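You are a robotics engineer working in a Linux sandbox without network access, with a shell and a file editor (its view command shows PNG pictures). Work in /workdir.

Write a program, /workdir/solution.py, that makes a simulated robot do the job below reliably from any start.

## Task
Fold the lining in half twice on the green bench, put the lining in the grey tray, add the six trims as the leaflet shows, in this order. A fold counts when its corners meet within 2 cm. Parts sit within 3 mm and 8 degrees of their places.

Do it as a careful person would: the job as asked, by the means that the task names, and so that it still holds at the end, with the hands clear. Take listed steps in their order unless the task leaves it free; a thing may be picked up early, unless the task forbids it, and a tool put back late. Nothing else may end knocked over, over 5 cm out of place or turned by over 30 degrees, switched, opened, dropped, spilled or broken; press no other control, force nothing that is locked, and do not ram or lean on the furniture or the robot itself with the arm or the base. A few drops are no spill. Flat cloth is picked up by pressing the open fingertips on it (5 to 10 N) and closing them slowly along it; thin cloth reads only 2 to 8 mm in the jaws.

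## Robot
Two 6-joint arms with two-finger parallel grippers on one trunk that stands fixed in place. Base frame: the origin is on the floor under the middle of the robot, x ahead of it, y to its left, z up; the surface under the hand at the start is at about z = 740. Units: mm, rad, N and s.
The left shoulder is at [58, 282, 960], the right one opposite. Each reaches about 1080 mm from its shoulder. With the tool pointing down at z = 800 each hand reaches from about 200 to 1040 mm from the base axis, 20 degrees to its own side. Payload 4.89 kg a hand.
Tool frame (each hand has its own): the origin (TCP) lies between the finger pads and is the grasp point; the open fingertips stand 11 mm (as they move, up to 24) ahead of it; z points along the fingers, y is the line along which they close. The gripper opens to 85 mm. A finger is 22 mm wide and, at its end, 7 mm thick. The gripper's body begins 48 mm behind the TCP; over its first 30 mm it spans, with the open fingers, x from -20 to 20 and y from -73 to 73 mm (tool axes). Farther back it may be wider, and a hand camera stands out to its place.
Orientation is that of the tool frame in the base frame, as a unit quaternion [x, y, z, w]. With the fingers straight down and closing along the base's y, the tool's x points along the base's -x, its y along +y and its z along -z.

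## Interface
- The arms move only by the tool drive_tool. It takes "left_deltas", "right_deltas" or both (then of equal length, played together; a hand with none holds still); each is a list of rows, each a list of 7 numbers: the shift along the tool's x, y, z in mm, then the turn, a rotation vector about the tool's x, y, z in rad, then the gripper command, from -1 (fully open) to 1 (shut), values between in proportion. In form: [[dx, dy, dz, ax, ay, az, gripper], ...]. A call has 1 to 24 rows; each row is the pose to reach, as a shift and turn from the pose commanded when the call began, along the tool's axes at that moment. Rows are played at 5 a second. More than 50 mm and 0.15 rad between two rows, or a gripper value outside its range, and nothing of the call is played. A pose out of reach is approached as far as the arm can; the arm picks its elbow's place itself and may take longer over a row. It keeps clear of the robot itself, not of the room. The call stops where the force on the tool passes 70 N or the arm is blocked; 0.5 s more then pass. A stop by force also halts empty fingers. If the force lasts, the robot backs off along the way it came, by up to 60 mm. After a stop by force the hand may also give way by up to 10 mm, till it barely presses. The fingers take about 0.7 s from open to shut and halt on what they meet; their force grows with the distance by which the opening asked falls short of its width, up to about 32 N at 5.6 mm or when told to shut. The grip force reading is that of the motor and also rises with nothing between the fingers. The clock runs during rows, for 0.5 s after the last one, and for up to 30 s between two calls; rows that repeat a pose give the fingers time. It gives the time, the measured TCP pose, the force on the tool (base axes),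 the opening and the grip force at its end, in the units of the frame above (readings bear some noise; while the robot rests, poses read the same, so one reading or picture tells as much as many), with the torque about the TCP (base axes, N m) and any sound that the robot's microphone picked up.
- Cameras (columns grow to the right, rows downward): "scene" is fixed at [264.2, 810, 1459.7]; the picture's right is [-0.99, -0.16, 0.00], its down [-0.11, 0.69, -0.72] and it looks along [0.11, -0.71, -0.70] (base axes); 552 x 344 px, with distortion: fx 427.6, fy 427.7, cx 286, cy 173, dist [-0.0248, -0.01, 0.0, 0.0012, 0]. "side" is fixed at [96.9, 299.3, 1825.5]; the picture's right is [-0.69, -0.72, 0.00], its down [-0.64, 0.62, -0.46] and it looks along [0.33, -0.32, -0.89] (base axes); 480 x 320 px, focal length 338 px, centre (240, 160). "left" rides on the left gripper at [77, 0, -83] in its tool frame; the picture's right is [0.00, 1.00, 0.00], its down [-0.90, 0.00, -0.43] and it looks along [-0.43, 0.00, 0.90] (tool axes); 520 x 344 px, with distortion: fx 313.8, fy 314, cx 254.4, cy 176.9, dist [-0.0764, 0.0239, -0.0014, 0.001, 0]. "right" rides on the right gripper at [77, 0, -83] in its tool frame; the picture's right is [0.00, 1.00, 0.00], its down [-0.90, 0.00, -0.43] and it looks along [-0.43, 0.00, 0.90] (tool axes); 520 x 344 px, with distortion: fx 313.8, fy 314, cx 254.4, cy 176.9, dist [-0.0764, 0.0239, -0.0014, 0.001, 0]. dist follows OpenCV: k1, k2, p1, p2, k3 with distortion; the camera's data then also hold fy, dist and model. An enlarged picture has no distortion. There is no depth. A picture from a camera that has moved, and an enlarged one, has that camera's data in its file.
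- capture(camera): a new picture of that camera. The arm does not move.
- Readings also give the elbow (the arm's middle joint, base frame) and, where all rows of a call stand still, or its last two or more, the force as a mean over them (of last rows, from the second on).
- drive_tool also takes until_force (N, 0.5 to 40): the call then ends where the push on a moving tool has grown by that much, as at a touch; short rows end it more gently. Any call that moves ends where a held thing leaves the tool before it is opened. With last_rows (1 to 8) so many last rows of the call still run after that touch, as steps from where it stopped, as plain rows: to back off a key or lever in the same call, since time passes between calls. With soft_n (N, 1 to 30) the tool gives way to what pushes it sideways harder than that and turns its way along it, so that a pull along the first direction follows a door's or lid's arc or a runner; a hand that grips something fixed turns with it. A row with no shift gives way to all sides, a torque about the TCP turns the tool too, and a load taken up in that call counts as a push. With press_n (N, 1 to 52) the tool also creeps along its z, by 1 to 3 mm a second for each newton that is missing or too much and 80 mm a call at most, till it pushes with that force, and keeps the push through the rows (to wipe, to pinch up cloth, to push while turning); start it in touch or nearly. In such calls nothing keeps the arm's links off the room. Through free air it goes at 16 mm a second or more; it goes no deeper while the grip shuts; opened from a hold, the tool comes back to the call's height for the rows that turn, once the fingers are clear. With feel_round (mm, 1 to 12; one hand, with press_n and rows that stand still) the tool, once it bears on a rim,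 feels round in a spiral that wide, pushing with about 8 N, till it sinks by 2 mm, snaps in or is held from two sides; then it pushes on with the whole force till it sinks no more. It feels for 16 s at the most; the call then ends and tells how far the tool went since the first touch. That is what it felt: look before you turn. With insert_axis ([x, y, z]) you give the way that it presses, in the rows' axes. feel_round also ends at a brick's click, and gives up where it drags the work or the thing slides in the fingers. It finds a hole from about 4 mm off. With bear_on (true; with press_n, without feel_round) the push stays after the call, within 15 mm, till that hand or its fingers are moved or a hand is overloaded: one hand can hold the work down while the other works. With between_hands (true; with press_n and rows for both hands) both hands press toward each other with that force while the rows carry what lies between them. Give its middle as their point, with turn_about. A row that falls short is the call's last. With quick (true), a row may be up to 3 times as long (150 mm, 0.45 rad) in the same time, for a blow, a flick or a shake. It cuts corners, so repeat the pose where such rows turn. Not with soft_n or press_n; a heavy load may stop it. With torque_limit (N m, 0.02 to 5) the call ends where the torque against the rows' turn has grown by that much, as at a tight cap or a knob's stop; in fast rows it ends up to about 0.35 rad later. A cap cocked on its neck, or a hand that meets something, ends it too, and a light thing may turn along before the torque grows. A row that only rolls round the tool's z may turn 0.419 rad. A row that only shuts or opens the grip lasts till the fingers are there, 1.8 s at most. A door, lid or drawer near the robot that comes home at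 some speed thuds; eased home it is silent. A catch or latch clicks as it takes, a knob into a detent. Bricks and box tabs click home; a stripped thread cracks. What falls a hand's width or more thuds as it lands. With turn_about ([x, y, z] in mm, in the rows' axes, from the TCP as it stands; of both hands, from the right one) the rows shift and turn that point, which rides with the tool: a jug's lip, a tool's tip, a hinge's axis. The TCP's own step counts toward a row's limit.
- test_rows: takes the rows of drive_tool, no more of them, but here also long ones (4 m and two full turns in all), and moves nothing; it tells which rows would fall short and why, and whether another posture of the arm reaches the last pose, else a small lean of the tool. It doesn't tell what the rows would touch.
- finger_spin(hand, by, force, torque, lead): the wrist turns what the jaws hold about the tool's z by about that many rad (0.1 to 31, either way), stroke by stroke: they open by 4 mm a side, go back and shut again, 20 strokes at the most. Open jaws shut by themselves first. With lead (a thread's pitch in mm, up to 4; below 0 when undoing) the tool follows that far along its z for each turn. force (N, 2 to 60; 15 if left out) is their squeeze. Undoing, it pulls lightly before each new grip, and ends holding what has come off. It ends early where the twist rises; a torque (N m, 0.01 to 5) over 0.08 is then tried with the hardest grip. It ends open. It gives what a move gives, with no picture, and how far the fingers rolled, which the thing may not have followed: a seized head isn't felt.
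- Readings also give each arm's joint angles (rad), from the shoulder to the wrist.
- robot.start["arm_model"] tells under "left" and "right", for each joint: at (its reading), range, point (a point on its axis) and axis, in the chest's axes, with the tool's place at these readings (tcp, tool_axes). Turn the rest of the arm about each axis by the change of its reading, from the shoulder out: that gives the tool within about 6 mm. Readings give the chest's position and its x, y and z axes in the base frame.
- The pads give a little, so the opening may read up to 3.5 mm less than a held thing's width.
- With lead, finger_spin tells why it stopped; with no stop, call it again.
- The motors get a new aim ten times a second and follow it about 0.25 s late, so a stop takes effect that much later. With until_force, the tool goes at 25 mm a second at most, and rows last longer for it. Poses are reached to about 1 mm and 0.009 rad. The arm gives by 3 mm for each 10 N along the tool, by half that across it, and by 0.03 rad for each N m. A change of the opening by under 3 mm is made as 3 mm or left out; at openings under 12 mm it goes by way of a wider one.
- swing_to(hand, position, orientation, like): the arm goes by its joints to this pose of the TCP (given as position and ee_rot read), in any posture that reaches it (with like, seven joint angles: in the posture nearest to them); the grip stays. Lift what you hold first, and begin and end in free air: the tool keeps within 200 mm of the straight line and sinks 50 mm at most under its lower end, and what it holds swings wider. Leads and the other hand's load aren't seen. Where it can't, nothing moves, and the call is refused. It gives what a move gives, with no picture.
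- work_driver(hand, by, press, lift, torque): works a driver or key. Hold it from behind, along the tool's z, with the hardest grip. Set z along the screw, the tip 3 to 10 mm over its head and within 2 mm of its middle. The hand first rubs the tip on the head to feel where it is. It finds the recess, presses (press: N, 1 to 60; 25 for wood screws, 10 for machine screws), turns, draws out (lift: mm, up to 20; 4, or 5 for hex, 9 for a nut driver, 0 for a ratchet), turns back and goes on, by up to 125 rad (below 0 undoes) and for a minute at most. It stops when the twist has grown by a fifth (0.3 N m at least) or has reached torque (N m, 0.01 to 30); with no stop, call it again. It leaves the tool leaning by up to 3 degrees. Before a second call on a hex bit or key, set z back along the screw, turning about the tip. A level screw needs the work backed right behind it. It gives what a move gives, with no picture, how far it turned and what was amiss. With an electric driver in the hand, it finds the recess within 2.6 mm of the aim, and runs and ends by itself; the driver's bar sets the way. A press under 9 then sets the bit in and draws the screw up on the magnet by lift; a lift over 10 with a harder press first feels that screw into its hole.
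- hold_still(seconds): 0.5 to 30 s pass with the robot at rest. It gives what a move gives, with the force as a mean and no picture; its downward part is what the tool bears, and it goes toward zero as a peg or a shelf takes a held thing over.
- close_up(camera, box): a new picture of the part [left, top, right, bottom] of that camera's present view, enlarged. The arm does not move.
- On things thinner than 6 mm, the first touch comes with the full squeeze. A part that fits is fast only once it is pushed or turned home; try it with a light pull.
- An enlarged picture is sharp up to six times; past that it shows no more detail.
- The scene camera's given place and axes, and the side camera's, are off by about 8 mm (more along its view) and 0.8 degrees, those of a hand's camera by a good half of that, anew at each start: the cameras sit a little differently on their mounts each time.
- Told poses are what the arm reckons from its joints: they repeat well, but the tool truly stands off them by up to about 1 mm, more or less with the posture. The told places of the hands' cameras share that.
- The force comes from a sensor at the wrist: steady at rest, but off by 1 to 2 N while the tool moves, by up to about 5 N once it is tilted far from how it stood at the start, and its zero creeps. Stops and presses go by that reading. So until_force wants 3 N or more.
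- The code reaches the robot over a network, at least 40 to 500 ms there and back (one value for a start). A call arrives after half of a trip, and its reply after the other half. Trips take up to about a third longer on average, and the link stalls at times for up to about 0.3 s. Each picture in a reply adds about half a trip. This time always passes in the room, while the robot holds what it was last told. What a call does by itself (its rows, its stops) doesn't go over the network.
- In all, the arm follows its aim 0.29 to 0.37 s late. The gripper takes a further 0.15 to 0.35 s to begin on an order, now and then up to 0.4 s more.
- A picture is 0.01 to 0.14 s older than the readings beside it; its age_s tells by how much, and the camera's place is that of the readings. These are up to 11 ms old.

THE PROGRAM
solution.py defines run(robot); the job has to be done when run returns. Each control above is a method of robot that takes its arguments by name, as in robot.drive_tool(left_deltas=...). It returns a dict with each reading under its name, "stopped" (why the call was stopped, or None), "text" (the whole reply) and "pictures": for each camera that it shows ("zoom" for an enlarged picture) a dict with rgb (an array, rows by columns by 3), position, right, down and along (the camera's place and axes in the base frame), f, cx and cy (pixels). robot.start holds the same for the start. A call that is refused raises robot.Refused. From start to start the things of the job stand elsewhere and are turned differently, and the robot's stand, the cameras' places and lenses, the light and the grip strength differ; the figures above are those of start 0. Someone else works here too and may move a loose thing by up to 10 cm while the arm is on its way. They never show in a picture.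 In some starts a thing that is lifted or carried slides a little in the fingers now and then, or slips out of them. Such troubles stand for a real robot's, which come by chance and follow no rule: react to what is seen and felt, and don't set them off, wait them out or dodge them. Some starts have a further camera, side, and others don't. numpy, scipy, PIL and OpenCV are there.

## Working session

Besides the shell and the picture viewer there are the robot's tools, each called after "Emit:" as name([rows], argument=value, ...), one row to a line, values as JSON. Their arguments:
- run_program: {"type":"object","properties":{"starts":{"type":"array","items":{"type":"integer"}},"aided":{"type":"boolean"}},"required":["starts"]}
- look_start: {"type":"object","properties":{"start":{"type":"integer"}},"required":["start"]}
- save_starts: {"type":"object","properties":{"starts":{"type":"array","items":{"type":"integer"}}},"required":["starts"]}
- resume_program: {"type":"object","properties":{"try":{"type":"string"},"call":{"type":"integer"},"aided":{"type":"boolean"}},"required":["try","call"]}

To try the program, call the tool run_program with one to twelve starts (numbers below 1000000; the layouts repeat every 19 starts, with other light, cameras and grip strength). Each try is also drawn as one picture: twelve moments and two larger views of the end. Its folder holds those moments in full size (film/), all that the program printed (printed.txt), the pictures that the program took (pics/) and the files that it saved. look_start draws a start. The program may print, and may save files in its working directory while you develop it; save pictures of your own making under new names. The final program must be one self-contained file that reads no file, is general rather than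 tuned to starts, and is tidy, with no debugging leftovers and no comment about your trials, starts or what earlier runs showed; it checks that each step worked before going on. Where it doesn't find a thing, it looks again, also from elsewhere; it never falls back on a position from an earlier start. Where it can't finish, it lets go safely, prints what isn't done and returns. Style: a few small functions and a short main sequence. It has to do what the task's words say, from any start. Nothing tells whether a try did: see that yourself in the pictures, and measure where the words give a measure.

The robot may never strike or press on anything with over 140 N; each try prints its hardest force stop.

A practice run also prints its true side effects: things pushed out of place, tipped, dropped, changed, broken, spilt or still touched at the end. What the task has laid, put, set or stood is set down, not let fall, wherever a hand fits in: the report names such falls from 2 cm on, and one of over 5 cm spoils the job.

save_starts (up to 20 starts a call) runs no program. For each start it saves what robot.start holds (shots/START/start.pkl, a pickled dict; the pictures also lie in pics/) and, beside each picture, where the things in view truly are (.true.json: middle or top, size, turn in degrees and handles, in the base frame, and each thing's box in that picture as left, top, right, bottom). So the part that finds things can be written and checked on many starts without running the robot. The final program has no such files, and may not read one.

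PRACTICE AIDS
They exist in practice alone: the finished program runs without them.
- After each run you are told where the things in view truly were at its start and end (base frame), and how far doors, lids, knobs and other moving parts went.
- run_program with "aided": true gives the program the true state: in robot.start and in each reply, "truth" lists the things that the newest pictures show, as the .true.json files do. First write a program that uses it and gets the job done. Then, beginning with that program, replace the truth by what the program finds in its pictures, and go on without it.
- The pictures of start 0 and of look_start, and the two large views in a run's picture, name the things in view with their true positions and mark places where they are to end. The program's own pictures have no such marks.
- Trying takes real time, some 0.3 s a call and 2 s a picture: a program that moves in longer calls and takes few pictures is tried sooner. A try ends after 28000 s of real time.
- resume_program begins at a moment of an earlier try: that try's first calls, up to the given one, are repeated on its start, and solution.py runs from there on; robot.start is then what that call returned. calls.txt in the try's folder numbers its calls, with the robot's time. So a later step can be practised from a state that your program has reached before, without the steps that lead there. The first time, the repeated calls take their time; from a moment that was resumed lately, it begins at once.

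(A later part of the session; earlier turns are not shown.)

Emit:
run_program(starts=[0,19,38,57,76,95,114,133,152,171,190,209], aided=true)

```text
start 0: the program ran to its end; ended at 330 s after 139 calls; force stops 4, the hardest at 70 N; side effects: none; picture: runs/021_start0/film.png
truly, at the start (base frame, mm): lining middle [407.0, -355.0, 753.0], its own corners [[380.0, -401.0, 741.0], [317.0, -346.0, 741.0], [361.0, -203.0, 741.0], [522.0, -417.0, 741.0]], 38% lying open; green bench top [620.0, 125.0, 740.0], turned 90.0 degrees; grey tray top [360.0, 170.0, 746.0], turned -90.0 degrees; small webbing roll middle [540.0, 433.0, 761.0], turned -9.0 degrees; small thread cone middle [466.0, 446.0, 788.0], turned -84.0 degrees; zip tape roll middle [418.0, 368.0, 764.0], turned -84.0 degrees; wound bobbin middle [406.0, 421.0, 755.0], turned 35.0 degrees; wound bobbin middle [357.0, 361.0, 755.0], turned -50.0 degrees; strap buckle middle [247.0, 392.0, 755.0], turned 75.0 degrees; tray leaflet middle [690.0, -10.0, 873.0], turned -90.0 degrees; grey tray middle [420.0, 170.0, 774.0], turned -90.0 degrees; trims board middle [400.0, 401.0, 747.0], turned -84.0 degrees; roll of pouch cloth middle [854.0, -400.0, 782.0], turned -180.0 degrees
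truly, at the end (base frame, mm): lining middle [396.0, -206.0, 743.0], its own corners [[310.0, -336.0, 741.0], [290.0, -108.0, 741.0], [309.0, -70.0, 744.0], [341.0, -348.0, 741.0]], 48% lying open; green bench top [620.0, 125.0, 740.0], turned 90.0 degrees; grey tray top [360.0, 170.0, 746.0], turned -90.0 degrees; small webbing roll middle [540.0, 433.0, 761.0], turned -9.0 degrees; small thread cone middle [466.0, 446.0, 788.0], turned -84.0 degrees; zip tape roll middle [418.0, 368.0, 764.0], turned -84.0 degrees; wound bobbin middle [406.0, 421.0, 755.0], turned 35.0 degrees; wound bobbin middle [357.0, 361.0, 755.0], turned -50.0 degrees; strap buckle middle [247.0, 392.0, 755.0], turned 75.0 degrees; trims board middle [400.0, 401.0, 747.0], turned -84.0 degrees; grey tray middle [420.0, 170.0, 774.0], turned -90.0 degrees; tray leaflet middle [690.0, -10.0, 873.0], turned -90.0 degrees

start 19: the program ran to its end; ended at 340 s after 137 calls; force stops 3, the hardest at 70 N; side effects: none; picture: runs/021_start19/film.png
truly, at the start (base frame, mm): lining middle [407.0, -355.0, 753.0], its own corners [[380.0, -401.0, 741.0], [317.0, -346.0, 741.0], [362.0, -203.0, 741.0], [522.0, -416.0, 741.0]], 38% lying open; green bench top [620.0, 125.0, 740.0], turned 90.0 degrees; grey tray top [360.0, 170.0, 746.0], turned -90.0 degrees; small webbing roll middle [540.0, 433.0, 761.0], turned -9.0 degrees; small thread cone middle [465.0, 446.0, 788.0], turned -84.0 degrees; zip tape roll middle [418.0, 368.0, 764.0], turned -84.0 degrees; wound bobbin middle [406.0, 421.0, 755.0], turned 35.0 degrees; wound bobbin middle [357.0, 361.0, 755.0], turned -50.0 degrees; strap buckle middle [247.0, 392.0, 755.0], turned 75.0 degrees; tray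 leaflet middle [690.0, -10.0, 873.0], turned -90.0 degrees; trims board middle [399.0, 401.0, 747.0], turned -84.0 degrees; grey tray middle [420.0, 170.0, 774.0], turned -90.0 degrees; roll of pouch cloth middle [854.0, -400.0, 782.0], turned -180.0 degrees
truly, at the end (base frame, mm): lining middle [395.0, -150.0, 744.0], its own corners [[284.0, -234.0, 741.0], [318.0, -36.0, 748.0], [325.0, -18.0, 747.0], [309.0, -273.0, 743.0]], 46% lying open; green bench top [620.0, 125.0, 740.0], turned 90.0 degrees; grey tray top [360.0, 170.0, 746.0], turned -90.0 degrees; small webbing roll middle [540.0, 433.0, 761.0], turned -9.0 degrees; small thread cone middle [465.0, 446.0, 788.0], turned -84.0 degrees; zip tape roll middle [418.0, 368.0, 764.0], turned -84.0 degrees; wound bobbin middle [406.0, 421.0, 755.0], turned 35.0 degrees; wound bobbin middle [357.0, 361.0, 755.0], turned -50.0 degrees; strap buckle middle [247.0, 392.0, 755.0], turned 75.0 degrees; trims board middle [399.0, 401.0, 747.0], turned -84.0 degrees; grey tray middle [420.0, 170.0, 774.0], turned -90.0 degrees; tray leaflet middle [690.0, -10.0, 873.0], turned -90.0 degrees

start 38: the program ran to its end; ended at 300 s after 137 calls; force stops 1, the hardest at 70 N; side effects: none; picture: runs/021_start38/film.png
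truly, at the start (base frame, mm): lining middle [407.0, -355.0, 753.0], its own corners [[380.0, -401.0, 741.0], [317.0, -346.0, 741.0], [361.0, -203.0, 741.0], [522.0, -417.0, 741.0]], 38% lying open; green bench top [620.0, 125.0, 740.0], turned 90.0 degrees; grey tray top [360.0, 170.0, 746.0], turned -90.0 degrees; small webbing roll middle [540.0, 433.0, 761.0], turned -9.0 degrees; small thread cone middle [466.0, 446.0, 788.0], turned -84.0 degrees; zip tape roll middle [418.0, 368.0, 764.0], turned -84.0 degrees; wound bobbin middle [406.0, 421.0, 755.0], turned 35.0 degrees; wound bobbin middle [357.0, 361.0, 755.0], turned -50.0 degrees; strap buckle middle [247.0, 392.0, 755.0], turned 75.0 degrees; grey tray middle [420.0, 170.0, 774.0], turned -90.0 degrees; tray leaflet middle [690.0, -10.0, 873.0], turned -90.0 degrees; trims board middle [400.0, 401.0, 747.0], turned -84.0 degrees
truly, at the end (base frame, mm): lining middle [407.0, -192.0, 744.0], its own corners [[325.0, -323.0, 741.0], [321.0, -86.0, 743.0], [317.0, -73.0, 747.0], [339.0, -330.0, 741.0]], 45% lying open; green bench top [620.0, 125.0, 740.0], turned 90.0 degrees; grey tray top [360.0, 170.0, 746.0], turned -90.0 degrees; small webbing roll middle [540.0, 433.0, 761.0], turned -9.0 degrees; small thread cone middle [466.0, 446.0, 788.0], turned -84.0 degrees; zip tape roll middle [418.0, 368.0, 764.0], turned -84.0 degrees; wound bobbin middle [406.0, 421.0, 755.0], turned 35.0 degrees; wound bobbin middle [357.0, 361.0, 755.0], turned -50.0 degrees; strap buckle middle [247.0, 392.0, 755.0], turned 75.0 degrees; trims board middle [400.0, 401.0, 747.0], turned -84.0 degrees; grey tray middle [420.0, 170.0, 774.0], turned -90.0 degrees; tray leaflet middle [690.0, -10.0, 873.0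], turned -90.0 degrees

start 57: the program ran to its end; ended at 298 s after 136 calls; force stops 3, the hardest at 70 N; side effects: none; picture: runs/021_start57/film.png
truly, at the start (base frame, mm): lining middle [407.0, -355.0, 753.0], its own corners [[380.0, -401.0, 741.0], [317.0, -346.0, 741.0], [361.0, -203.0, 741.0], [522.0, -417.0, 741.0]], 38% lying open; green bench top [620.0, 125.0, 740.0], turned 90.0 degrees; grey tray top [360.0, 170.0, 746.0], turned -90.0 degrees; small webbing roll middle [540.0, 433.0, 761.0], turned -9.0 degrees; small thread cone middle [466.0, 446.0, 788.0], turned -84.0 degrees; zip tape roll middle [418.0, 368.0, 764.0], turned -84.0 degrees; wound bobbin middle [406.0, 421.0, 755.0], turned 35.0 degrees; wound bobbin middle [357.0, 361.0, 755.0], turned -50.0 degrees; strap buckle middle [247.0, 392.0, 755.0], turned 75.0 degrees; grey tray middle [420.0, 170.0, 774.0], turned -90.0 degrees; tray leaflet middle [690.0, -10.0, 873.0], turned -90.0 degrees; trims board middle [400.0, 401.0, 747.0], turned -84.0 degrees; roll of pouch cloth middle [854.0, -400.0, 782.0], turned -180.0 degrees
truly, at the end (base frame, mm): lining middle [401.0, -177.0, 746.0], its own corners [[308.0, -292.0, 741.0], [335.0, -90.0, 744.0], [327.0, -56.0, 749.0], [326.0, -216.0, 741.0]], 44% lying open; green bench top [620.0, 125.0, 740.0], turned 90.0 degrees; grey tray top [360.0, 170.0, 746.0], turned -90.0 degrees; small webbing roll middle [540.0, 433.0, 761.0], turned -9.0 degrees; small thread cone middle [466.0, 446.0, 788.0], turned -84.0 degrees; zip tape roll middle [418.0, 368.0, 764.0], turned -84.0 degrees; wound bobbin middle [406.0, 421.0, 755.0], turned 35.0 degrees; wound bobbin middle [357.0, 361.0, 755.0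], turned -50.0 degrees; strap buckle middle [247.0, 392.0, 755.0], turned 75.0 degrees; trims board middle [400.0, 401.0, 747.0], turned -84.0 degrees; tray leaflet middle [690.0, -10.0, 873.0], turned -90.0 degrees; grey tray middle [420.0, 170.0, 774.0], turned -90.0 degrees

start 76: the program ran to its end; ended at 331 s after 139 calls; force stops 1, the hardest at 70 N; side effects: none; picture: runs/021_start76/film.png
truly, at the start (base frame, mm): lining middle [407.0, -355.0, 753.0], its own corners [[380.0, -401.0, 741.0], [317.0, -346.0, 741.0], [361.0, -203.0, 741.0], [522.0, -417.0, 741.0]], 38% lying open; green bench top [620.0, 125.0, 740.0], turned 90.0 degrees; grey tray top [360.0, 170.0, 746.0], turned -90.0 degrees; small webbing roll middle [540.0, 433.0, 761.0], turned -9.0 degrees; small thread cone middle [466.0, 446.0, 788.0], turned -84.0 degrees; zip tape roll middle [418.0, 368.0, 764.0], turned -84.0 degrees; wound bobbin middle [406.0, 421.0, 755.0], turned 35.0 degrees; wound bobbin middle [357.0, 361.0, 755.0], turned -50.0 degrees; strap buckle middle [247.0, 392.0, 755.0], turned 75.0 degrees; tray leaflet middle [690.0, -10.0, 873.0], turned -90.0 degrees; grey tray middle [420.0, 170.0, 774.0], turned -90.0 degrees; trims board middle [400.0, 401.0, 747.0], turned -84.0 degrees; roll of pouch cloth middle [854.0, -400.0, 782.0], turned -180.0 degrees
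truly, at the end (base frame, mm): lining middle [412.0, -153.0, 743.0], its own corners [[310.0, -268.0, 741.0], [345.0, -19.0, 745.0], [352.0, -1.0, 746.0], [316.0, -269.0, 741.0]], 47% lying open; green bench top [620.0, 125.0, 740.0], turned 90.0 degrees; grey tray top [360.0, 170.0, 746.0], turned -90.0 degrees; small webbing roll middle [540.0, 433.0, 761.0], turned -9.0 degrees; small thread cone middle [466.0, 446.0, 788.0], turned -84.0 degrees; zip tape roll middle [418.0, 368.0, 764.0], turned -84.0 degrees; wound bobbin middle [406.0, 421.0, 755.0], turned 35.0 degrees; wound bobbin middle [357.0, 361.0, 755.0], turned -50.0 degrees; strap buckle middle [247.0, 392.0, 755.0], turned 75.0 degrees; trims board middle [400.0, 401.0, 747.0], turned -84.0 degrees; grey tray middle [420.0, 170.0, 774.0], turned -90.0 degrees; tray leaflet middle [690.0, -10.0, 873.0], turned -90.0 degrees

start 95: the program ran to its end; ended at 370 s after 137 calls; force stops 3, the hardest at 70 N; side effects: none; picture: runs/021_start95/film.png
truly, at the start (base frame, mm): lining middle [407.0, -355.0, 753.0], its own corners [[380.0, -401.0, 741.0], [317.0, -346.0, 741.0], [361.0, -203.0, 741.0], [522.0, -417.0, 741.0]], 38% lying open; green bench top [620.0, 125.0, 740.0], turned 90.0 degrees; grey tray top [360.0, 170.0, 746.0], turned -90.0 degrees; small webbing roll middle [540.0, 433.0, 761.0], turned -9.0 degrees; small thread cone middle [466.0, 446.0, 788.0], turned -84.0 degrees; zip tape roll middle [418.0, 368.0, 764.0], turned -84.0 degrees; wound bobbin middle [406.0, 421.0, 755.0], turned 35.0 degrees; wound bobbin middle [357.0, 361.0, 755.0], turned -50.0 degrees; strap buckle middle [247.0, 392.0, 755.0], turned 75.0 degrees; tray leaflet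 middle [690.0, -10.0, 873.0], turned -90.0 degrees; grey tray middle [420.0, 170.0, 774.0], turned -90.0 degrees; trims board middle [400.0, 401.0, 747.0], turned -84.0 degrees
truly, at the end (base frame, mm): lining middle [414.0, -180.0, 745.0], its own corners [[321.0, -277.0, 741.0], [327.0, -66.0, 746.0], [329.0, -56.0, 750.0], [352.0, -263.0, 741.0]], 45% lying open; green bench top [620.0, 125.0, 740.0], turned 90.0 degrees; grey tray top [360.0, 170.0, 746.0], turned -90.0 degrees; small webbing roll middle [540.0, 433.0, 761.0], turned -9.0 degrees; small thread cone middle [466.0, 446.0, 788.0], turned -84.0 degrees; zip tape roll middle [418.0, 368.0, 764.0], turned -84.0 degrees; wound bobbin middle [406.0, 421.0, 755.0], turned 35.0 degrees; wound bobbin middle [357.0, 361.0, 755.0], turned -50.0 degrees; strap buckle middle [247.0, 392.0, 755.0], turned 75.0 degrees; trims board middle [400.0, 401.0, 747.0], turned -84.0 degrees; grey tray middle [420.0, 170.0, 774.0], turned -90.0 degrees; tray leaflet middle [690.0, -10.0, 873.0], turned -90.0 degrees

start 114: the program ran to its end; ended at 398 s after 136 calls; force stops 2, the hardest at 70 N; side effects: none; picture: runs/021_start114/film.png
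truly, at the start (base frame, mm): lining middle [407.0, -355.0, 753.0], its own corners [[380.0, -401.0, 741.0], [317.0, -346.0, 741.0], [361.0, -203.0, 741.0], [522.0, -417.0, 741.0]], 38% lying open; green bench top [620.0, 125.0, 740.0], turned 90.0 degrees; grey tray top [360.0, 170.0, 746.0], turned -90.0 degrees; small webbing roll middle [540.0, 433.0, 761.0], turned -9.0 degrees; small thread cone middle [466.0, 446.0, 788.0], turned -84.0 degrees; zip tape roll middle [418.0, 368.0, 764.0], turned -84.0 degrees; wound bobbin middle [406.0, 421.0, 755.0], turned 35.0 degrees; wound bobbin middle [357.0, 361.0, 755.0], turned -50.0 degrees; strap buckle middle [247.0, 392.0, 755.0], turned 75.0 degrees; tray leaflet middle [690.0, -10.0, 873.0], turned -90.0 degrees; grey tray middle [420.0, 170.0, 774.0], turned -90.0 degrees; trims board middle [400.0, 401.0, 747.0], turned -84.0 degrees; roll of pouch cloth middle [854.0, -400.0, 782.0], turned -180.0 degrees
truly, at the end (base frame, mm): lining middle [402.0, -152.0, 743.0], its own corners [[304.0, -263.0, 741.0], [325.0, -19.0, 742.0], [328.0, -22.0, 741.0], [330.0, -293.0, 742.0]], 47% lying open; green bench top [620.0, 125.0, 740.0], turned 90.0 degrees; grey tray top [360.0, 170.0, 746.0], turned -90.0 degrees; small webbing roll middle [540.0, 433.0, 761.0], turned -9.0 degrees; small thread cone middle [466.0, 446.0, 788.0], turned -84.0 degrees; zip tape roll middle [418.0, 368.0, 764.0], turned -84.0 degrees; wound bobbin middle [406.0, 421.0, 755.0], turned 35.0 degrees; wound bobbin middle [357.0, 361.0, 755.0], turned -50.0 degrees; strap buckle middle [247.0, 392.0, 755.0], turned 75.0 degrees; trims board middle [400.0, 401.0, 747.0], turned -84.0 degrees; tray leaflet middle [690.0, -10.0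, 873.0], turned -90.0 degrees; grey tray middle [420.0, 170.0, 774.0], turned -90.0 degrees

start 133: the program ran to its end; ended at 332 s after 138 calls; force stops 2, the hardest at 70 N; side effects: none; picture: runs/021_start133/film.png
truly, at the start (base frame, mm): lining middle [407.0, -355.0, 753.0], its own corners [[380.0, -401.0, 741.0], [317.0, -346.0, 741.0], [361.0, -203.0, 741.0], [522.0, -417.0, 741.0]], 38% lying open; green bench top [620.0, 125.0, 740.0], turned 90.0 degrees; grey tray top [360.0, 170.0, 746.0], turned -90.0 degrees; small webbing roll middle [540.0, 433.0, 761.0], turned -9.0 degrees; small thread cone middle [466.0, 446.0, 788.0], turned -84.0 degrees; zip tape roll middle [418.0, 368.0, 764.0], turned -84.0 degrees; wound bobbin middle [406.0, 421.0, 755.0], turned 35.0 degrees; wound bobbin middle [357.0, 361.0, 755.0], turned -50.0 degrees; strap buckle middle [247.0, 392.0, 755.0], turned 75.0 degrees; tray leaflet middle [690.0, -10.0, 873.0], turned -90.0 degrees; grey tray middle [420.0, 170.0, 774.0], turned -90.0 degrees; trims board middle [400.0, 401.0, 747.0], turned -84.0 degrees
truly, at the end (base frame, mm): lining middle [406.0, -166.0, 744.0], its own corners [[306.0, -292.0, 741.0], [330.0, -36.0, 750.0], [337.0, -24.0, 744.0], [326.0, -290.0, 741.0]], 48% lying open; green bench top [620.0, 125.0, 740.0], turned 90.0 degrees; grey tray top [360.0, 170.0, 746.0], turned -90.0 degrees; small webbing roll middle [540.0, 433.0, 761.0], turned -9.0 degrees; small thread cone middle [466.0, 446.0, 788.0], turned -84.0 degrees; zip tape roll middle [418.0, 368.0, 764.0], turned -84.0 degrees; wound bobbin middle [406.0, 421.0, 755.0], turned 35.0 degrees; wound bobbin middle [357.0, 361.0, 755.0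], turned -50.0 degrees; strap buckle middle [247.0, 392.0, 755.0], turned 75.0 degrees; trims board middle [400.0, 401.0, 747.0], turned -84.0 degrees; grey tray middle [420.0, 170.0, 774.0], turned -90.0 degrees; tray leaflet middle [690.0, -10.0, 873.0], turned -90.0 degrees

start 152: the program ran to its end; ended at 308 s after 139 calls; force stops 2, the hardest at 70 N; side effects: none; picture: runs/021_start152/film.png
truly, at the start (base frame, mm): lining middle [407.0, -355.0, 753.0], its own corners [[380.0, -401.0, 741.0], [317.0, -346.0, 741.0], [361.0, -203.0, 741.0], [522.0, -417.0, 741.0]], 38% lying open; green bench top [620.0, 125.0, 740.0], turned 90.0 degrees; grey tray top [360.0, 170.0, 746.0], turned -90.0 degrees; small webbing roll middle [540.0, 433.0, 761.0], turned -9.0 degrees; small thread cone middle [466.0, 446.0, 788.0], turned -84.0 degrees; zip tape roll middle [418.0, 368.0, 764.0], turned -84.0 degrees; wound bobbin middle [406.0, 421.0, 755.0], turned 35.0 degrees; wound bobbin middle [357.0, 361.0, 755.0], turned -50.0 degrees; strap buckle middle [247.0, 392.0, 755.0], turned 75.0 degrees; tray leaflet middle [690.0, -10.0, 873.0], turned -90.0 degrees; trims board middle [400.0, 401.0, 747.0], turned -84.0 degrees; grey tray middle [420.0, 170.0, 774.0], turned -90.0 degrees
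truly, at the end (base frame, mm): lining middle [404.0, -208.0, 743.0], its own corners [[333.0, -357.0, 741.0], [314.0, -89.0, 742.0], [311.0, -74.0, 743.0], [349.0, -358.0, 741.0]], 47% lying open; green bench top [620.0, 125.0, 740.0], turned 90.0 degrees; grey tray top [360.0, 170.0, 746.0], turned -90.0 degrees; small webbing roll middle [540.0, 433.0, 761.0], turned -9.0 degrees; small thread cone middle [466.0, 446.0, 788.0], turned -84.0 degrees; zip tape roll middle [418.0, 368.0, 764.0], turned -84.0 degrees; wound bobbin middle [406.0, 421.0, 755.0], turned 35.0 degrees; wound bobbin middle [357.0, 361.0, 755.0], turned -50.0 degrees; strap buckle middle [247.0, 392.0, 755.0], turned 75.0 degrees; trims board middle [400.0, 401.0, 747.0], turned -84.0 degrees; grey tray middle [420.0, 170.0, 774.0], turned -90.0 degrees; tray leaflet middle [690.0, -10.0, 873.0], turned -90.0 degrees

start 171: the program ran to its end; ended at 316 s after 137 calls; force stops 3, the hardest at 70 N; side effects: none; picture: runs/021_start171/film.png
truly, at the start (base frame, mm): lining middle [407.0, -355.0, 753.0], its own corners [[380.0, -401.0, 741.0], [317.0, -346.0, 741.0], [361.0, -203.0, 741.0], [522.0, -417.0, 741.0]], 38% lying open; green bench top [620.0, 125.0, 740.0], turned 90.0 degrees; grey tray top [360.0, 170.0, 746.0], turned -90.0 degrees; small webbing roll middle [540.0, 433.0, 761.0], turned -9.0 degrees; small thread cone middle [466.0, 446.0, 788.0], turned -84.0 degrees; zip tape roll middle [418.0, 368.0, 764.0], turned -84.0 degrees; wound bobbin middle [406.0, 421.0, 755.0], turned 35.0 degrees; wound bobbin middle [357.0, 361.0, 755.0], turned -50.0 degrees; strap buckle middle [247.0, 392.0, 755.0], turned 75.0 degrees; tray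 leaflet middle [690.0, -10.0, 873.0], turned -90.0 degrees; trims board middle [400.0, 401.0, 747.0], turned -84.0 degrees; grey tray middle [420.0, 170.0, 774.0], turned -90.0 degrees
truly, at the end (base frame, mm): lining middle [406.0, -161.0, 744.0], its own corners [[316.0, -271.0, 741.0], [323.0, -34.0, 742.0], [330.0, -22.0, 746.0], [322.0, -292.0, 742.0]], 47% lying open; green bench top [620.0, 125.0, 740.0], turned 90.0 degrees; grey tray top [360.0, 170.0, 746.0], turned -90.0 degrees; small webbing roll middle [540.0, 433.0, 761.0], turned -9.0 degrees; small thread cone middle [466.0, 446.0, 788.0], turned -84.0 degrees; zip tape roll middle [418.0, 368.0, 764.0], turned -84.0 degrees; wound bobbin middle [406.0, 421.0, 755.0], turned 35.0 degrees; wound bobbin middle [357.0, 361.0, 755.0], turned -50.0 degrees; strap buckle middle [247.0, 392.0, 755.0], turned 75.0 degrees; trims board middle [400.0, 401.0, 747.0], turned -84.0 degrees; grey tray middle [420.0, 170.0, 774.0], turned -90.0 degrees; tray leaflet middle [690.0, -10.0, 873.0], turned -90.0 degrees

start 190: the program ran to its end; ended at 304 s after 136 calls; force stops 4, the hardest at 70 N; side effects: none; picture: runs/021_start190/film.png
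truly, at the start (base frame, mm): lining middle [407.0, -355.0, 753.0], its own corners [[380.0, -401.0, 741.0], [317.0, -346.0, 741.0], [362.0, -203.0, 741.0], [522.0, -416.0, 741.0]], 38% lying open; green bench top [620.0, 125.0, 740.0], turned 90.0 degrees; grey tray top [360.0, 170.0, 746.0], turned -90.0 degrees; small webbing roll middle [540.0, 433.0, 761.0], turned -9.0 degrees; small thread cone middle [465.0, 446.0, 788.0], turned -84.0 degrees; zip tape roll middle [418.0, 368.0, 764.0], turned -84.0 degrees; wound bobbin middle [406.0, 421.0, 755.0], turned 35.0 degrees; wound bobbin middle [357.0, 361.0, 755.0], turned -50.0 degrees; strap buckle middle [247.0, 392.0, 755.0], turned 75.0 degrees; roll of pouch cloth middle [854.0, -400.0, 782.0], turned -180.0 degrees; grey tray middle [420.0, 170.0, 774.0], turned -90.0 degrees; tray leaflet middle [690.0, -10.0, 873.0], turned -90.0 degrees; trims board middle [399.0, 401.0, 747.0], turned -84.0 degrees; roll of pouch cloth middle [969.0, -410.0, 790.0], turned -180.0 degrees
truly, at the end (base frame, mm): lining middle [403.0, -169.0, 744.0], its own corners [[321.0, -307.0, 741.0], [299.0, -49.0, 742.0], [338.0, -13.0, 747.0], [334.0, -305.0, 741.0]], 50% lying open; green bench top [620.0, 125.0, 740.0], turned 90.0 degrees; grey tray top [360.0, 170.0, 746.0], turned -90.0 degrees; small webbing roll middle [540.0, 433.0, 761.0], turned -9.0 degrees; small thread cone middle [465.0, 446.0, 788.0], turned -84.0 degrees; zip tape roll middle [418.0, 368.0, 764.0], turned -84.0 degrees; wound bobbin middle [406.0, 421.0, 755.0], turned 35.0 degrees; wound bobbin middle [357.0, 361.0, 755.0], turned -50.0 degrees; strap buckle middle [247.0, 392.0, 755.0], turned 75.0 degrees; trims board middle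 [399.0, 401.0, 747.0], turned -84.0 degrees; grey tray middle [420.0, 170.0, 774.0], turned -90.0 degrees; tray leaflet middle [690.0, -10.0, 873.0], turned -90.0 degrees

start 209: the program ran to its end; ended at 360 s after 138 calls; force stops 1, the hardest at 70 N; side effects: none; picture: runs/021_start209/film.png
truly, at the start (base frame, mm): lining middle [407.0, -355.0, 753.0], its own corners [[380.0, -401.0, 741.0], [317.0, -346.0, 741.0], [361.0, -203.0, 741.0], [522.0, -417.0, 741.0]], 38% lying open; green bench top [620.0, 125.0, 740.0], turned 90.0 degrees; grey tray top [360.0, 170.0, 746.0], turned -90.0 degrees; small webbing roll middle [540.0, 433.0, 761.0], turned -9.0 degrees; small thread cone middle [466.0, 446.0, 788.0], turned -84.0 degrees; zip tape roll middle [418.0, 368.0, 764.0], turned -84.0 degrees; wound bobbin middle [406.0, 421.0, 755.0], turned 35.0 degrees; wound bobbin middle [357.0, 361.0, 755.0], turned -50.0 degrees; strap buckle middle [247.0, 392.0, 755.0], turned 75.0 degrees; tray leaflet middle [690.0, -10.0, 873.0], turned -90.0 degrees; grey tray middle [420.0, 170.0, 774.0], turned -90.0 degrees; trims board middle [400.0, 401.0, 747.0], turned -84.0 degrees; roll of pouch cloth middle [854.0, -400.0, 782.0], turned -180.0 degrees
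truly, at the end (base frame, mm): lining middle [395.0, -171.0, 745.0], its own corners [[314.0, -296.0, 741.0], [292.0, -111.0, 741.0], [307.0, -40.0, 748.0], [329.0, -295.0, 741.0]], 46% lying open; green bench top [620.0, 125.0, 740.0], turned 90.0 degrees; grey tray top [360.0, 170.0, 746.0], turned -90.0 degrees; small webbing roll middle [540.0, 433.0, 761.0], turned -9.0 degrees; small thread cone middle [466.0, 446.0, 788.0], turned -84.0 degrees; zip tape roll middle [418.0, 368.0, 764.0], turned -84.0 degrees; wound bobbin middle [406.0, 421.0, 755.0], turned 35.0 degrees; wound bobbin middle [357.0, 361.0, 755.0], turned -50.0 degrees; strap buckle middle [247.0, 392.0, 755.0], turned 75.0 degrees; trims board middle [400.0, 401.0, 747.0], turned -84.0 degrees; grey tray middle [420.0, 170.0, 774.0], turned -90.0 degrees; tray leaflet middle [690.0, -10.0, 873.0], turned -90.0 degrees
```

```bash
cd /workdir; grep -h '^Z' runs/021*/log.txt | head -6; grep -h TRIAL runs/021*/log.txt | tr -d "'{}:," | sort | cut -c7-
```

```text
Z bench [(3, 765.8, 0.6), (7, 761.9, 7.3), (16, 761.6, 16.3), (30, 761.4, 30.6)]
Z two [(3, 765.4, -0.2), (7, 763.4, 8.1), (16, 763.2, 10.7), (30, 762.9, 29.0)]
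Z bench [(3, 765.4, 0.2), (7, 762.2, 7.6), (16, 762.1, 17.6), (30, 761.9, 31.4)]
Z two [(3, 764.3, 0.4), (7, 763.7, 9.2), (16, 763.5, 17.8), (30, 763.2, 29.1)]
Z bench [(3, 765.7, 0.2), (7, 762.4, 6.9), (16, 762.4, 13.8), (30, 761.9, 30.1)]
Z two [(3, 764.2, 2.6), (7, 764.0, 15.3), (16, 763.5, 33.4), (30, 762.9, 30.2)]
F 16 e -2 lean 0 op 42 pl 0 row 3 short 19 len [212 250] shut [20 11] up [24  9] gap 2.1
F 16 e -2 lean 0 op 42 pl 0 row 3 short 9 len [292 298] shut [25 24] up [43 40] gap 4.4
F 16 e -2 lean 0 op 42 pl 0 row 9 short -6 len [247 268] shut [0 0] up [0 0] gap 0.0
F 16 e -2 lean 0 op 66 pl 0 row 3 short 19 len [275 301] shut [78 51] up [90 69] gap 2.7
F 16 e -2 lean 0 op 66 pl 0 row 3 short 2 len [259 273] shut [34 31] up [50 29] gap 1.6
F 16 e -2 lean 0 op 66 pl 0 row 9 short 11 len [247 283] shut [37 35] up [48 35] gap 0.8
F 16 e 13 lean 0 op 42 pl 0 row 11 short 12 len [265 271] shut [13 15] up [21 27] gap 3.3
F 16 e 13 lean 0 op 42 pl 0 row 3 short 0 len [273 280] shut [15 12] up [32  7] gap 1.9
F 16 e 13 lean 0 op 42 pl 0 row 7 short 18 len [204 206] shut [-2  1] up [-2  1] gap 0.0
F 16 e 13 lean 0 op 66 pl 0 row 11 short 2 len [280 295] shut [28 25] up [37 54] gap 10.0
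F 16 e 13 lean 0 op 66 pl 0 row 3 short 16 len [236 244] shut [18 20] up [39 37] gap 2.5
F 16 e 13 lean 0 op 66 pl 0 row 7 short 6 len [308 314] shut [52 49] up [64 49] gap 11.1
F 16 e 30 lean 0 op 42 pl 0 row 3 short 12 len [285 307] shut [14  2] up [33  3] gap 1.9
F 16 e 30 lean 0 op 42 pl 0 row 5 short -4 len [276 258] shut [18 18] up [37 32] gap 3.5
F 16 e 30 lean 0 op 42 pl 0 row 7 short 8 len [252 256] shut [2 4] up [11  4] gap 1.9
F 16 e 30 lean 0 op 66 pl 0 row 3 short -1 len [211 216] shut [33 28] up [69 46] gap 12.5
F 16 e 30 lean 0 op 66 pl 0 row 3 short 11 len [276 295] shut [66 32] up [77 57] gap 4.8
F 16 e 30 lean 0 op 66 pl 0 row 5 short 8 len [243 270] shut [48 25] up [56 34] gap 7.5
F 16 e 8 lean 15 op 42 pl 0 row 5 short 2 len [232 258] shut [18 15] up [29 26] gap 4.1
F 16 e 8 lean 15 op 42 pl 0 row 7 short 6 len [310 314] shut [46 41] up [60 55] gap 3.1
F 16 e 8 lean 15 op 66 pl 0 row 11 short 17 len [229 273] shut [27 31] up [30 44] gap 3.2
F 16 e 8 lean 15 op 66 pl 0 row 7 short -1 len [254 273] shut [60 41] up [82 57] gap 7.8
F 16 e 8 lean 15 op 66 pl 0 row 7 short 10 len [307 309] shut [77 68] up [90 73] gap 2.7
F 30 e -2 lean 0 op 42 pl 0 row 7 short 22 len [261 290] shut [32 16] up [31 15] gap 0.0
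F 30 e -2 lean 0 op 42 pl 0 row 7 short 7 len [311 314] shut [40 38] up [57 38] gap 2.5
F 30 e -2 lean 0 op 42 pl 0 row 9 short 23 len [237 280] shut [14 10] up [21 18] gap 2.5
F 30 e -2 lean 0 op 66 pl 0 row 3 short 17 len [238 284] shut [34 41] up [23 30] gap 70.0
F 30 e -2 lean 0 op 66 pl 0 row 3 short 21 len [278 309] shut [55 53] up [47 41] gap 87.8
F 30 e -2 lean 0 op 66 pl 0 row 9 short 1 len [237 244] shut [57 56] up [56 56] gap 87.8
F 30 e 13 lean 0 op 42 pl 0 row 7 short 6 len [311 314] shut [61 34] up [66 34] gap 1.9
F 30 e 13 lean 0 op 42 pl 0 row 9 short 24 len [250 287] shut [14 23] up [34 23] gap 1.9
F 30 e 13 lean 0 op 66 pl 0 row 3 short 21 len [284 312] shut [59 51] up [53 49] gap 82.4
F 30 e 13 lean 0 op 66 pl 0 row 7 short 13 len [247 281] shut [71 58] up [65 54] gap 80.0
F 30 e 13 lean 0 op 66 pl 0 row 9 short 9 len [292 297] shut [79 76] up [72 71] gap 74.7
F 30 e 30 lean 0 op 42 pl 0 row 3 short -3 len [294 280] shut [13 18] up [23 46] gap 3.1
F 30 e 30 lean 0 op 42 pl 0 row 5 short 16 len [222 250] shut [17  2] up [20  6] gap 86.4
F 30 e 30 lean 0 op 66 pl 0 row 5 short 8 len [242 302] shut [49 58] up [49 58] gap 88.1
F 30 e 30 lean 0 op 66 pl 0 row 7 short 7 len [309 314] shut [59 57] up [55 51] gap 78.8
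F 30 e 8 lean 15 op 42 pl 0 row 11 short -2 len [307 228] shut [42 26] up [40 19] gap 4.0
F 30 e 8 lean 15 op 42 pl 0 row 3 short 9 len [262 286] shut [12 15] up [2 5] gap 88.1
F 30 e 8 lean 15 op 42 pl 0 row 5 short 20 len [215 280] shut [21 35] up [28 41] gap 2.8
F 30 e 8 lean 15 op 66 pl 0 row 3 short 10 len [237 258] shut [0 0] up [0 0] gap 0.0
F 30 e 8 lean 15 op 66 pl 0 row 3 short 12 len [274 290] shut [35 28] up [26 17] gap 80.4
F 30 e 8 lean 15 op 66 pl 0 row 5 short 2 len [270 217] shut [77 65] up [142  59] gap 79.6
F 7 e -2 lean 0 op 42 pl 0 row 11 short 17 len [283 303] shut [13  3] up [40  0] gap 2.0
F 7 e -2 lean 0 op 42 pl 0 row 5 short 15 len [249 282] shut [ 8 -4] up [18 -4] gap 1.7
F 7 e -2 lean 0 op 42 pl 0 row 7 short -8 len [205 214] shut [-2  0] up [-2  0] gap 0.0
F 7 e -2 lean 0 op 66 pl 0 row 5 short 9 len [309 312] shut [69 62] up [92 80] gap 2.2
F 7 e -2 lean 0 op 66 pl 0 row 7 short 18 len [225 280] shut [45 29] up [64 29] gap 1.9
F 7 e -2 lean 0 op 66 pl 0 row 7 short 7 len [288 286] shut [52 34] up [71 51] gap 3.3
F 7 e 10 lean 0 op 42 pl 1 row 11 short 6 len [249 265] shut [6 5] up [0 5] gap 2.3
F 7 e 10 lean 0 op 42 pl 1 row 5 short 7 len [283 300] shut [34 19] up [46 16] gap 2.0
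F 7 e 10 lean 0 op 42 pl 1 row 7 short 19 len [255 277] shut [30 14] up [29 13] gap 0.0
F 7 e 10 lean 0 op 42 pl 2 row 7 short 7 len [310 313] shut [46 38] up [68 55] gap 2.4
F 7 e 10 lean 0 op 42 pl 2 row 9 short 15 len [226 237] shut [25 17] up [24 11] gap 2.2
F 7 e 10 lean 0 op 42 pl 3 row 7 short 15 len [232 274] shut [18 17] up [26 24] gap 1.5
F 7 e 10 lean 0 op 42 pl 3 row 7 short 7 len [309 312] shut [38 11] up [52 11] gap 2.5
F 7 e 10 lean 0 op 42 pl 3 row 9 short 18 len [231 273] shut [28 10] up [28  8] gap 2.4
F 7 e 13 lean 0 op 42 pl 0 row 3 short 10 len [265 282] shut [17  2] up [41  1] gap 2.0
F 7 e 13 lean 0 op 42 pl 0 row 3 short 23 len [185 265] shut [19 14] up [ 7 37] gap 3.2
F 7 e 13 lean 0 op 42 pl 0 row 9 short -5 len [275 263] shut [23  8] up [40 21] gap 3.2
F 7 e 13 lean 0 op 66 pl 0 row 11 short 25 len [221 264] shut [20 29] up [14 29] gap 3.2
F 7 e 13 lean 0 op 66 pl 0 row 7 short 10 len [275 302] shut [68 51] up [97 75] gap 4.1
F 7 e 13 lean 0 op 66 pl 0 row 7 short 9 len [311 315] shut [55 46] up [71 46] gap 11.7
F 7 e 3 lean 0 op 42 pl 1 row 11 short 23 len [243 259] shut [10 -1] up [16 -2] gap 1.9
F 7 e 3 lean 0 op 42 pl 1 row 3 short 13 len [252 272] shut [15 10] up [32  9] gap 2.1
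F 7 e 3 lean 0 op 42 pl 1 row 5 short 18 len [205 258] shut [-3 -4] up [-3 -4] gap 0.0
F 7 e 3 lean 0 op 42 pl 2 row 11 short 16 len [263 284] shut [16 14] up [13 20] gap 4.4
F 7 e 3 lean 0 op 42 pl 2 row 3 short 27 len [209 209] shut [3 1] up [2 1] gap 0.0
F 7 e 3 lean 0 op 42 pl 2 row 9 short 17 len [277 312] shut [44 42] up [47 45] gap 2.4
F 7 e 3 lean 0 op 42 pl 3 row 11 short 12 len [264 283] shut [25 16] up [16 14] gap 3.7
F 7 e 3 lean 0 op 42 pl 3 row 3 short 25 len [218 263] shut [12  0] up [13 -2] gap 1.9
F 7 e 3 lean 0 op 42 pl 3 row 7 short 7 len [310 314] shut [38 10] up [52 10] gap 1.9
F 7 e 30 lean 0 op 42 pl 0 row 3 short 11 len [281 304] shut [-5 -3] up [-5 -3] gap 0.0
F 7 e 30 lean 0 op 42 pl 0 row 3 short 15 len [262 269] shut [-8 -4] up [-8 -4] gap 0.0
F 7 e 30 lean 0 op 42 pl 0 row 9 short 15 len [195 206] shut [2 2] up [9 1] gap 1.6
F 7 e 30 lean 0 op 66 pl 0 row 7 short 0 len [267 272] shut [51 36] up [66 41] gap 2.7
F 7 e 30 lean 0 op 66 pl 0 row 7 short 9 len [309 314] shut [77 58] up [99 66] gap 2.2
F 7 e 30 lean 0 op 66 pl 0 row 9 short 20 len [246 293] shut [43 36] up [70 55] gap 3.2
F 7 e 8 lean 15 op 42 pl 0 row 11 short 20 len [227 263] shut [12  8] up [ 5 26] gap 2.9
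F 7 e 8 lean 15 op 42 pl 0 row 11 short 24 len [287 310] shut [13 15] up [ 9 10] gap 1.9
F 7 e 8 lean 15 op 42 pl 0 row 7 short 9 len [244 243] shut [29 23] up [45 31] gap 2.9
F 7 e 8 lean 15 op 66 pl 0 row 3 short 5 len [274 278] shut [37 29] up [63 53] gap 6.3
F 7 e 8 lean 15 op 66 pl 0 row 5 short 19 len [229 271] shut [35 35] up [69 69] gap 3.2
```

```bash
cd /workdir; cat tmp/multi.py; for d in runs/021*; do echo $d $(grep -m1 TRIAL $d/log.txt | tr -d "'{}:," | cut -c7-); done; ls runs/021_start0/*.png | head -8; python3 tmp/multi.py 021 4,5 0,0,520,344 6
```

```text
import sys,glob,cv2,numpy as np,os
# multi.py runprefix idx1,idx2,.. [crop l,t,r,b] : one row per run, negative indexes from the end
ds=sorted(glob.glob(f'/workdir/runs/{sys.argv[1]}*')); idx=[int(i) for i in sys.argv[2].split(',')]
crop=[int(i) for i in sys.argv[3].split(',')] if len(sys.argv)>3 else [0,0,520,344]
nc=int(sys.argv[4]) if len(sys.argv)>4 else len(idx)
W=min(1560//nc,520); H=int(W*(crop[3]-crop[1])/(crop[2]-crop[0])); ims=[]
for d in ds:
    fs=sorted(glob.glob(d+'/s[0-9]*.png'))
    for i in idx:
        try:
            f=fs[i-1 if i>0 else i]; im=cv2.resize(cv2.imread(f)[crop[1]:crop[3],crop[0]:crop[2]],(W,H),interpolation=cv2.INTER_CUBIC)
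            cv2.putText(im,d.split('start')[-1]+' '+os.path.basename(f)[:-4],(4,14),0,0.5,(0,255,255),1)
        except IndexError: im=np.zeros((H,W,3),np.uint8)
        ims.append(im)
while len(ims)%nc: ims.append(ims[0]*0)
cv2.imwrite('/workdir/tmp/a.png',np.vstack([np.hstack(ims[i:i+nc]) for i in range(0,len(ims),nc)]))
runs/021_start0 F 30 e 13 lean 0 op 42 pl 0 row 7 short 6 len [311 314] shut [61 34] up [66 34] gap 1.9
runs/021_start114 F 7 e 30 lean 0 op 66 pl 0 row 7 short 9 len [309 314] shut [77 58] up [99 66] gap 2.2
runs/021_start133 F 7 e 10 lean 0 op 42 pl 3 row 7 short 7 len [309 312] shut [38 11] up [52 11] gap 2.5
runs/021_start152 F 16 e 13 lean 0 op 66 pl 0 row 7 short 6 len [308 314] shut [52 49] up [64 49] gap 11.1
runs/021_start171 F 7 e 10 lean 0 op 42 pl 2 row 7 short 7 len [310 313] shut [46 38] up [68 55] gap 2.4
runs/021_start19 F 16 e 8 lean 15 op 42 pl 0 row 7 short 6 len [310 314] shut [46 41] up [60 55] gap 3.1
runs/021_start190 F 30 e -2 lean 0 op 42 pl 0 row 7 short 7 len [311 314] shut [40 38] up [57 38] gap 2.5
runs/021_start209 F 7 e 3 lean 0 op 42 pl 3 row 7 short 7 len [310 314] shut [38 10] up [52 10] gap 1.9
runs/021_start38 F 7 e -2 lean 0 op 66 pl 0 row 7 short 7 len [288 286] shut [52 34] up [71 51] gap 3.3
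runs/021_start57 F 7 e 13 lean 0 op 66 pl 0 row 7 short 9 len [311 315] shut [55 46] up [71 46] gap 11.7
runs/021_start76 F 16 e 8 lean 15 op 66 pl 0 row 7 short 10 len [307 309] shut [77 68] up [90 73] gap 2.7
runs/021_start95 F 30 e 30 lean 0 op 66 pl 0 row 7 short 7 len [309 314] shut [59 57] up [55 51] gap 78.8
runs/021_start0/film.png
runs/021_start0/s001_r.png
runs/021_start0/s002_r.png
runs/021_start0/s003_r.png
runs/021_start0/s004_r.png
runs/021_start0/s005_r.png
runs/021_start0/s006_r.png
runs/021_start0/s007_r.png
```

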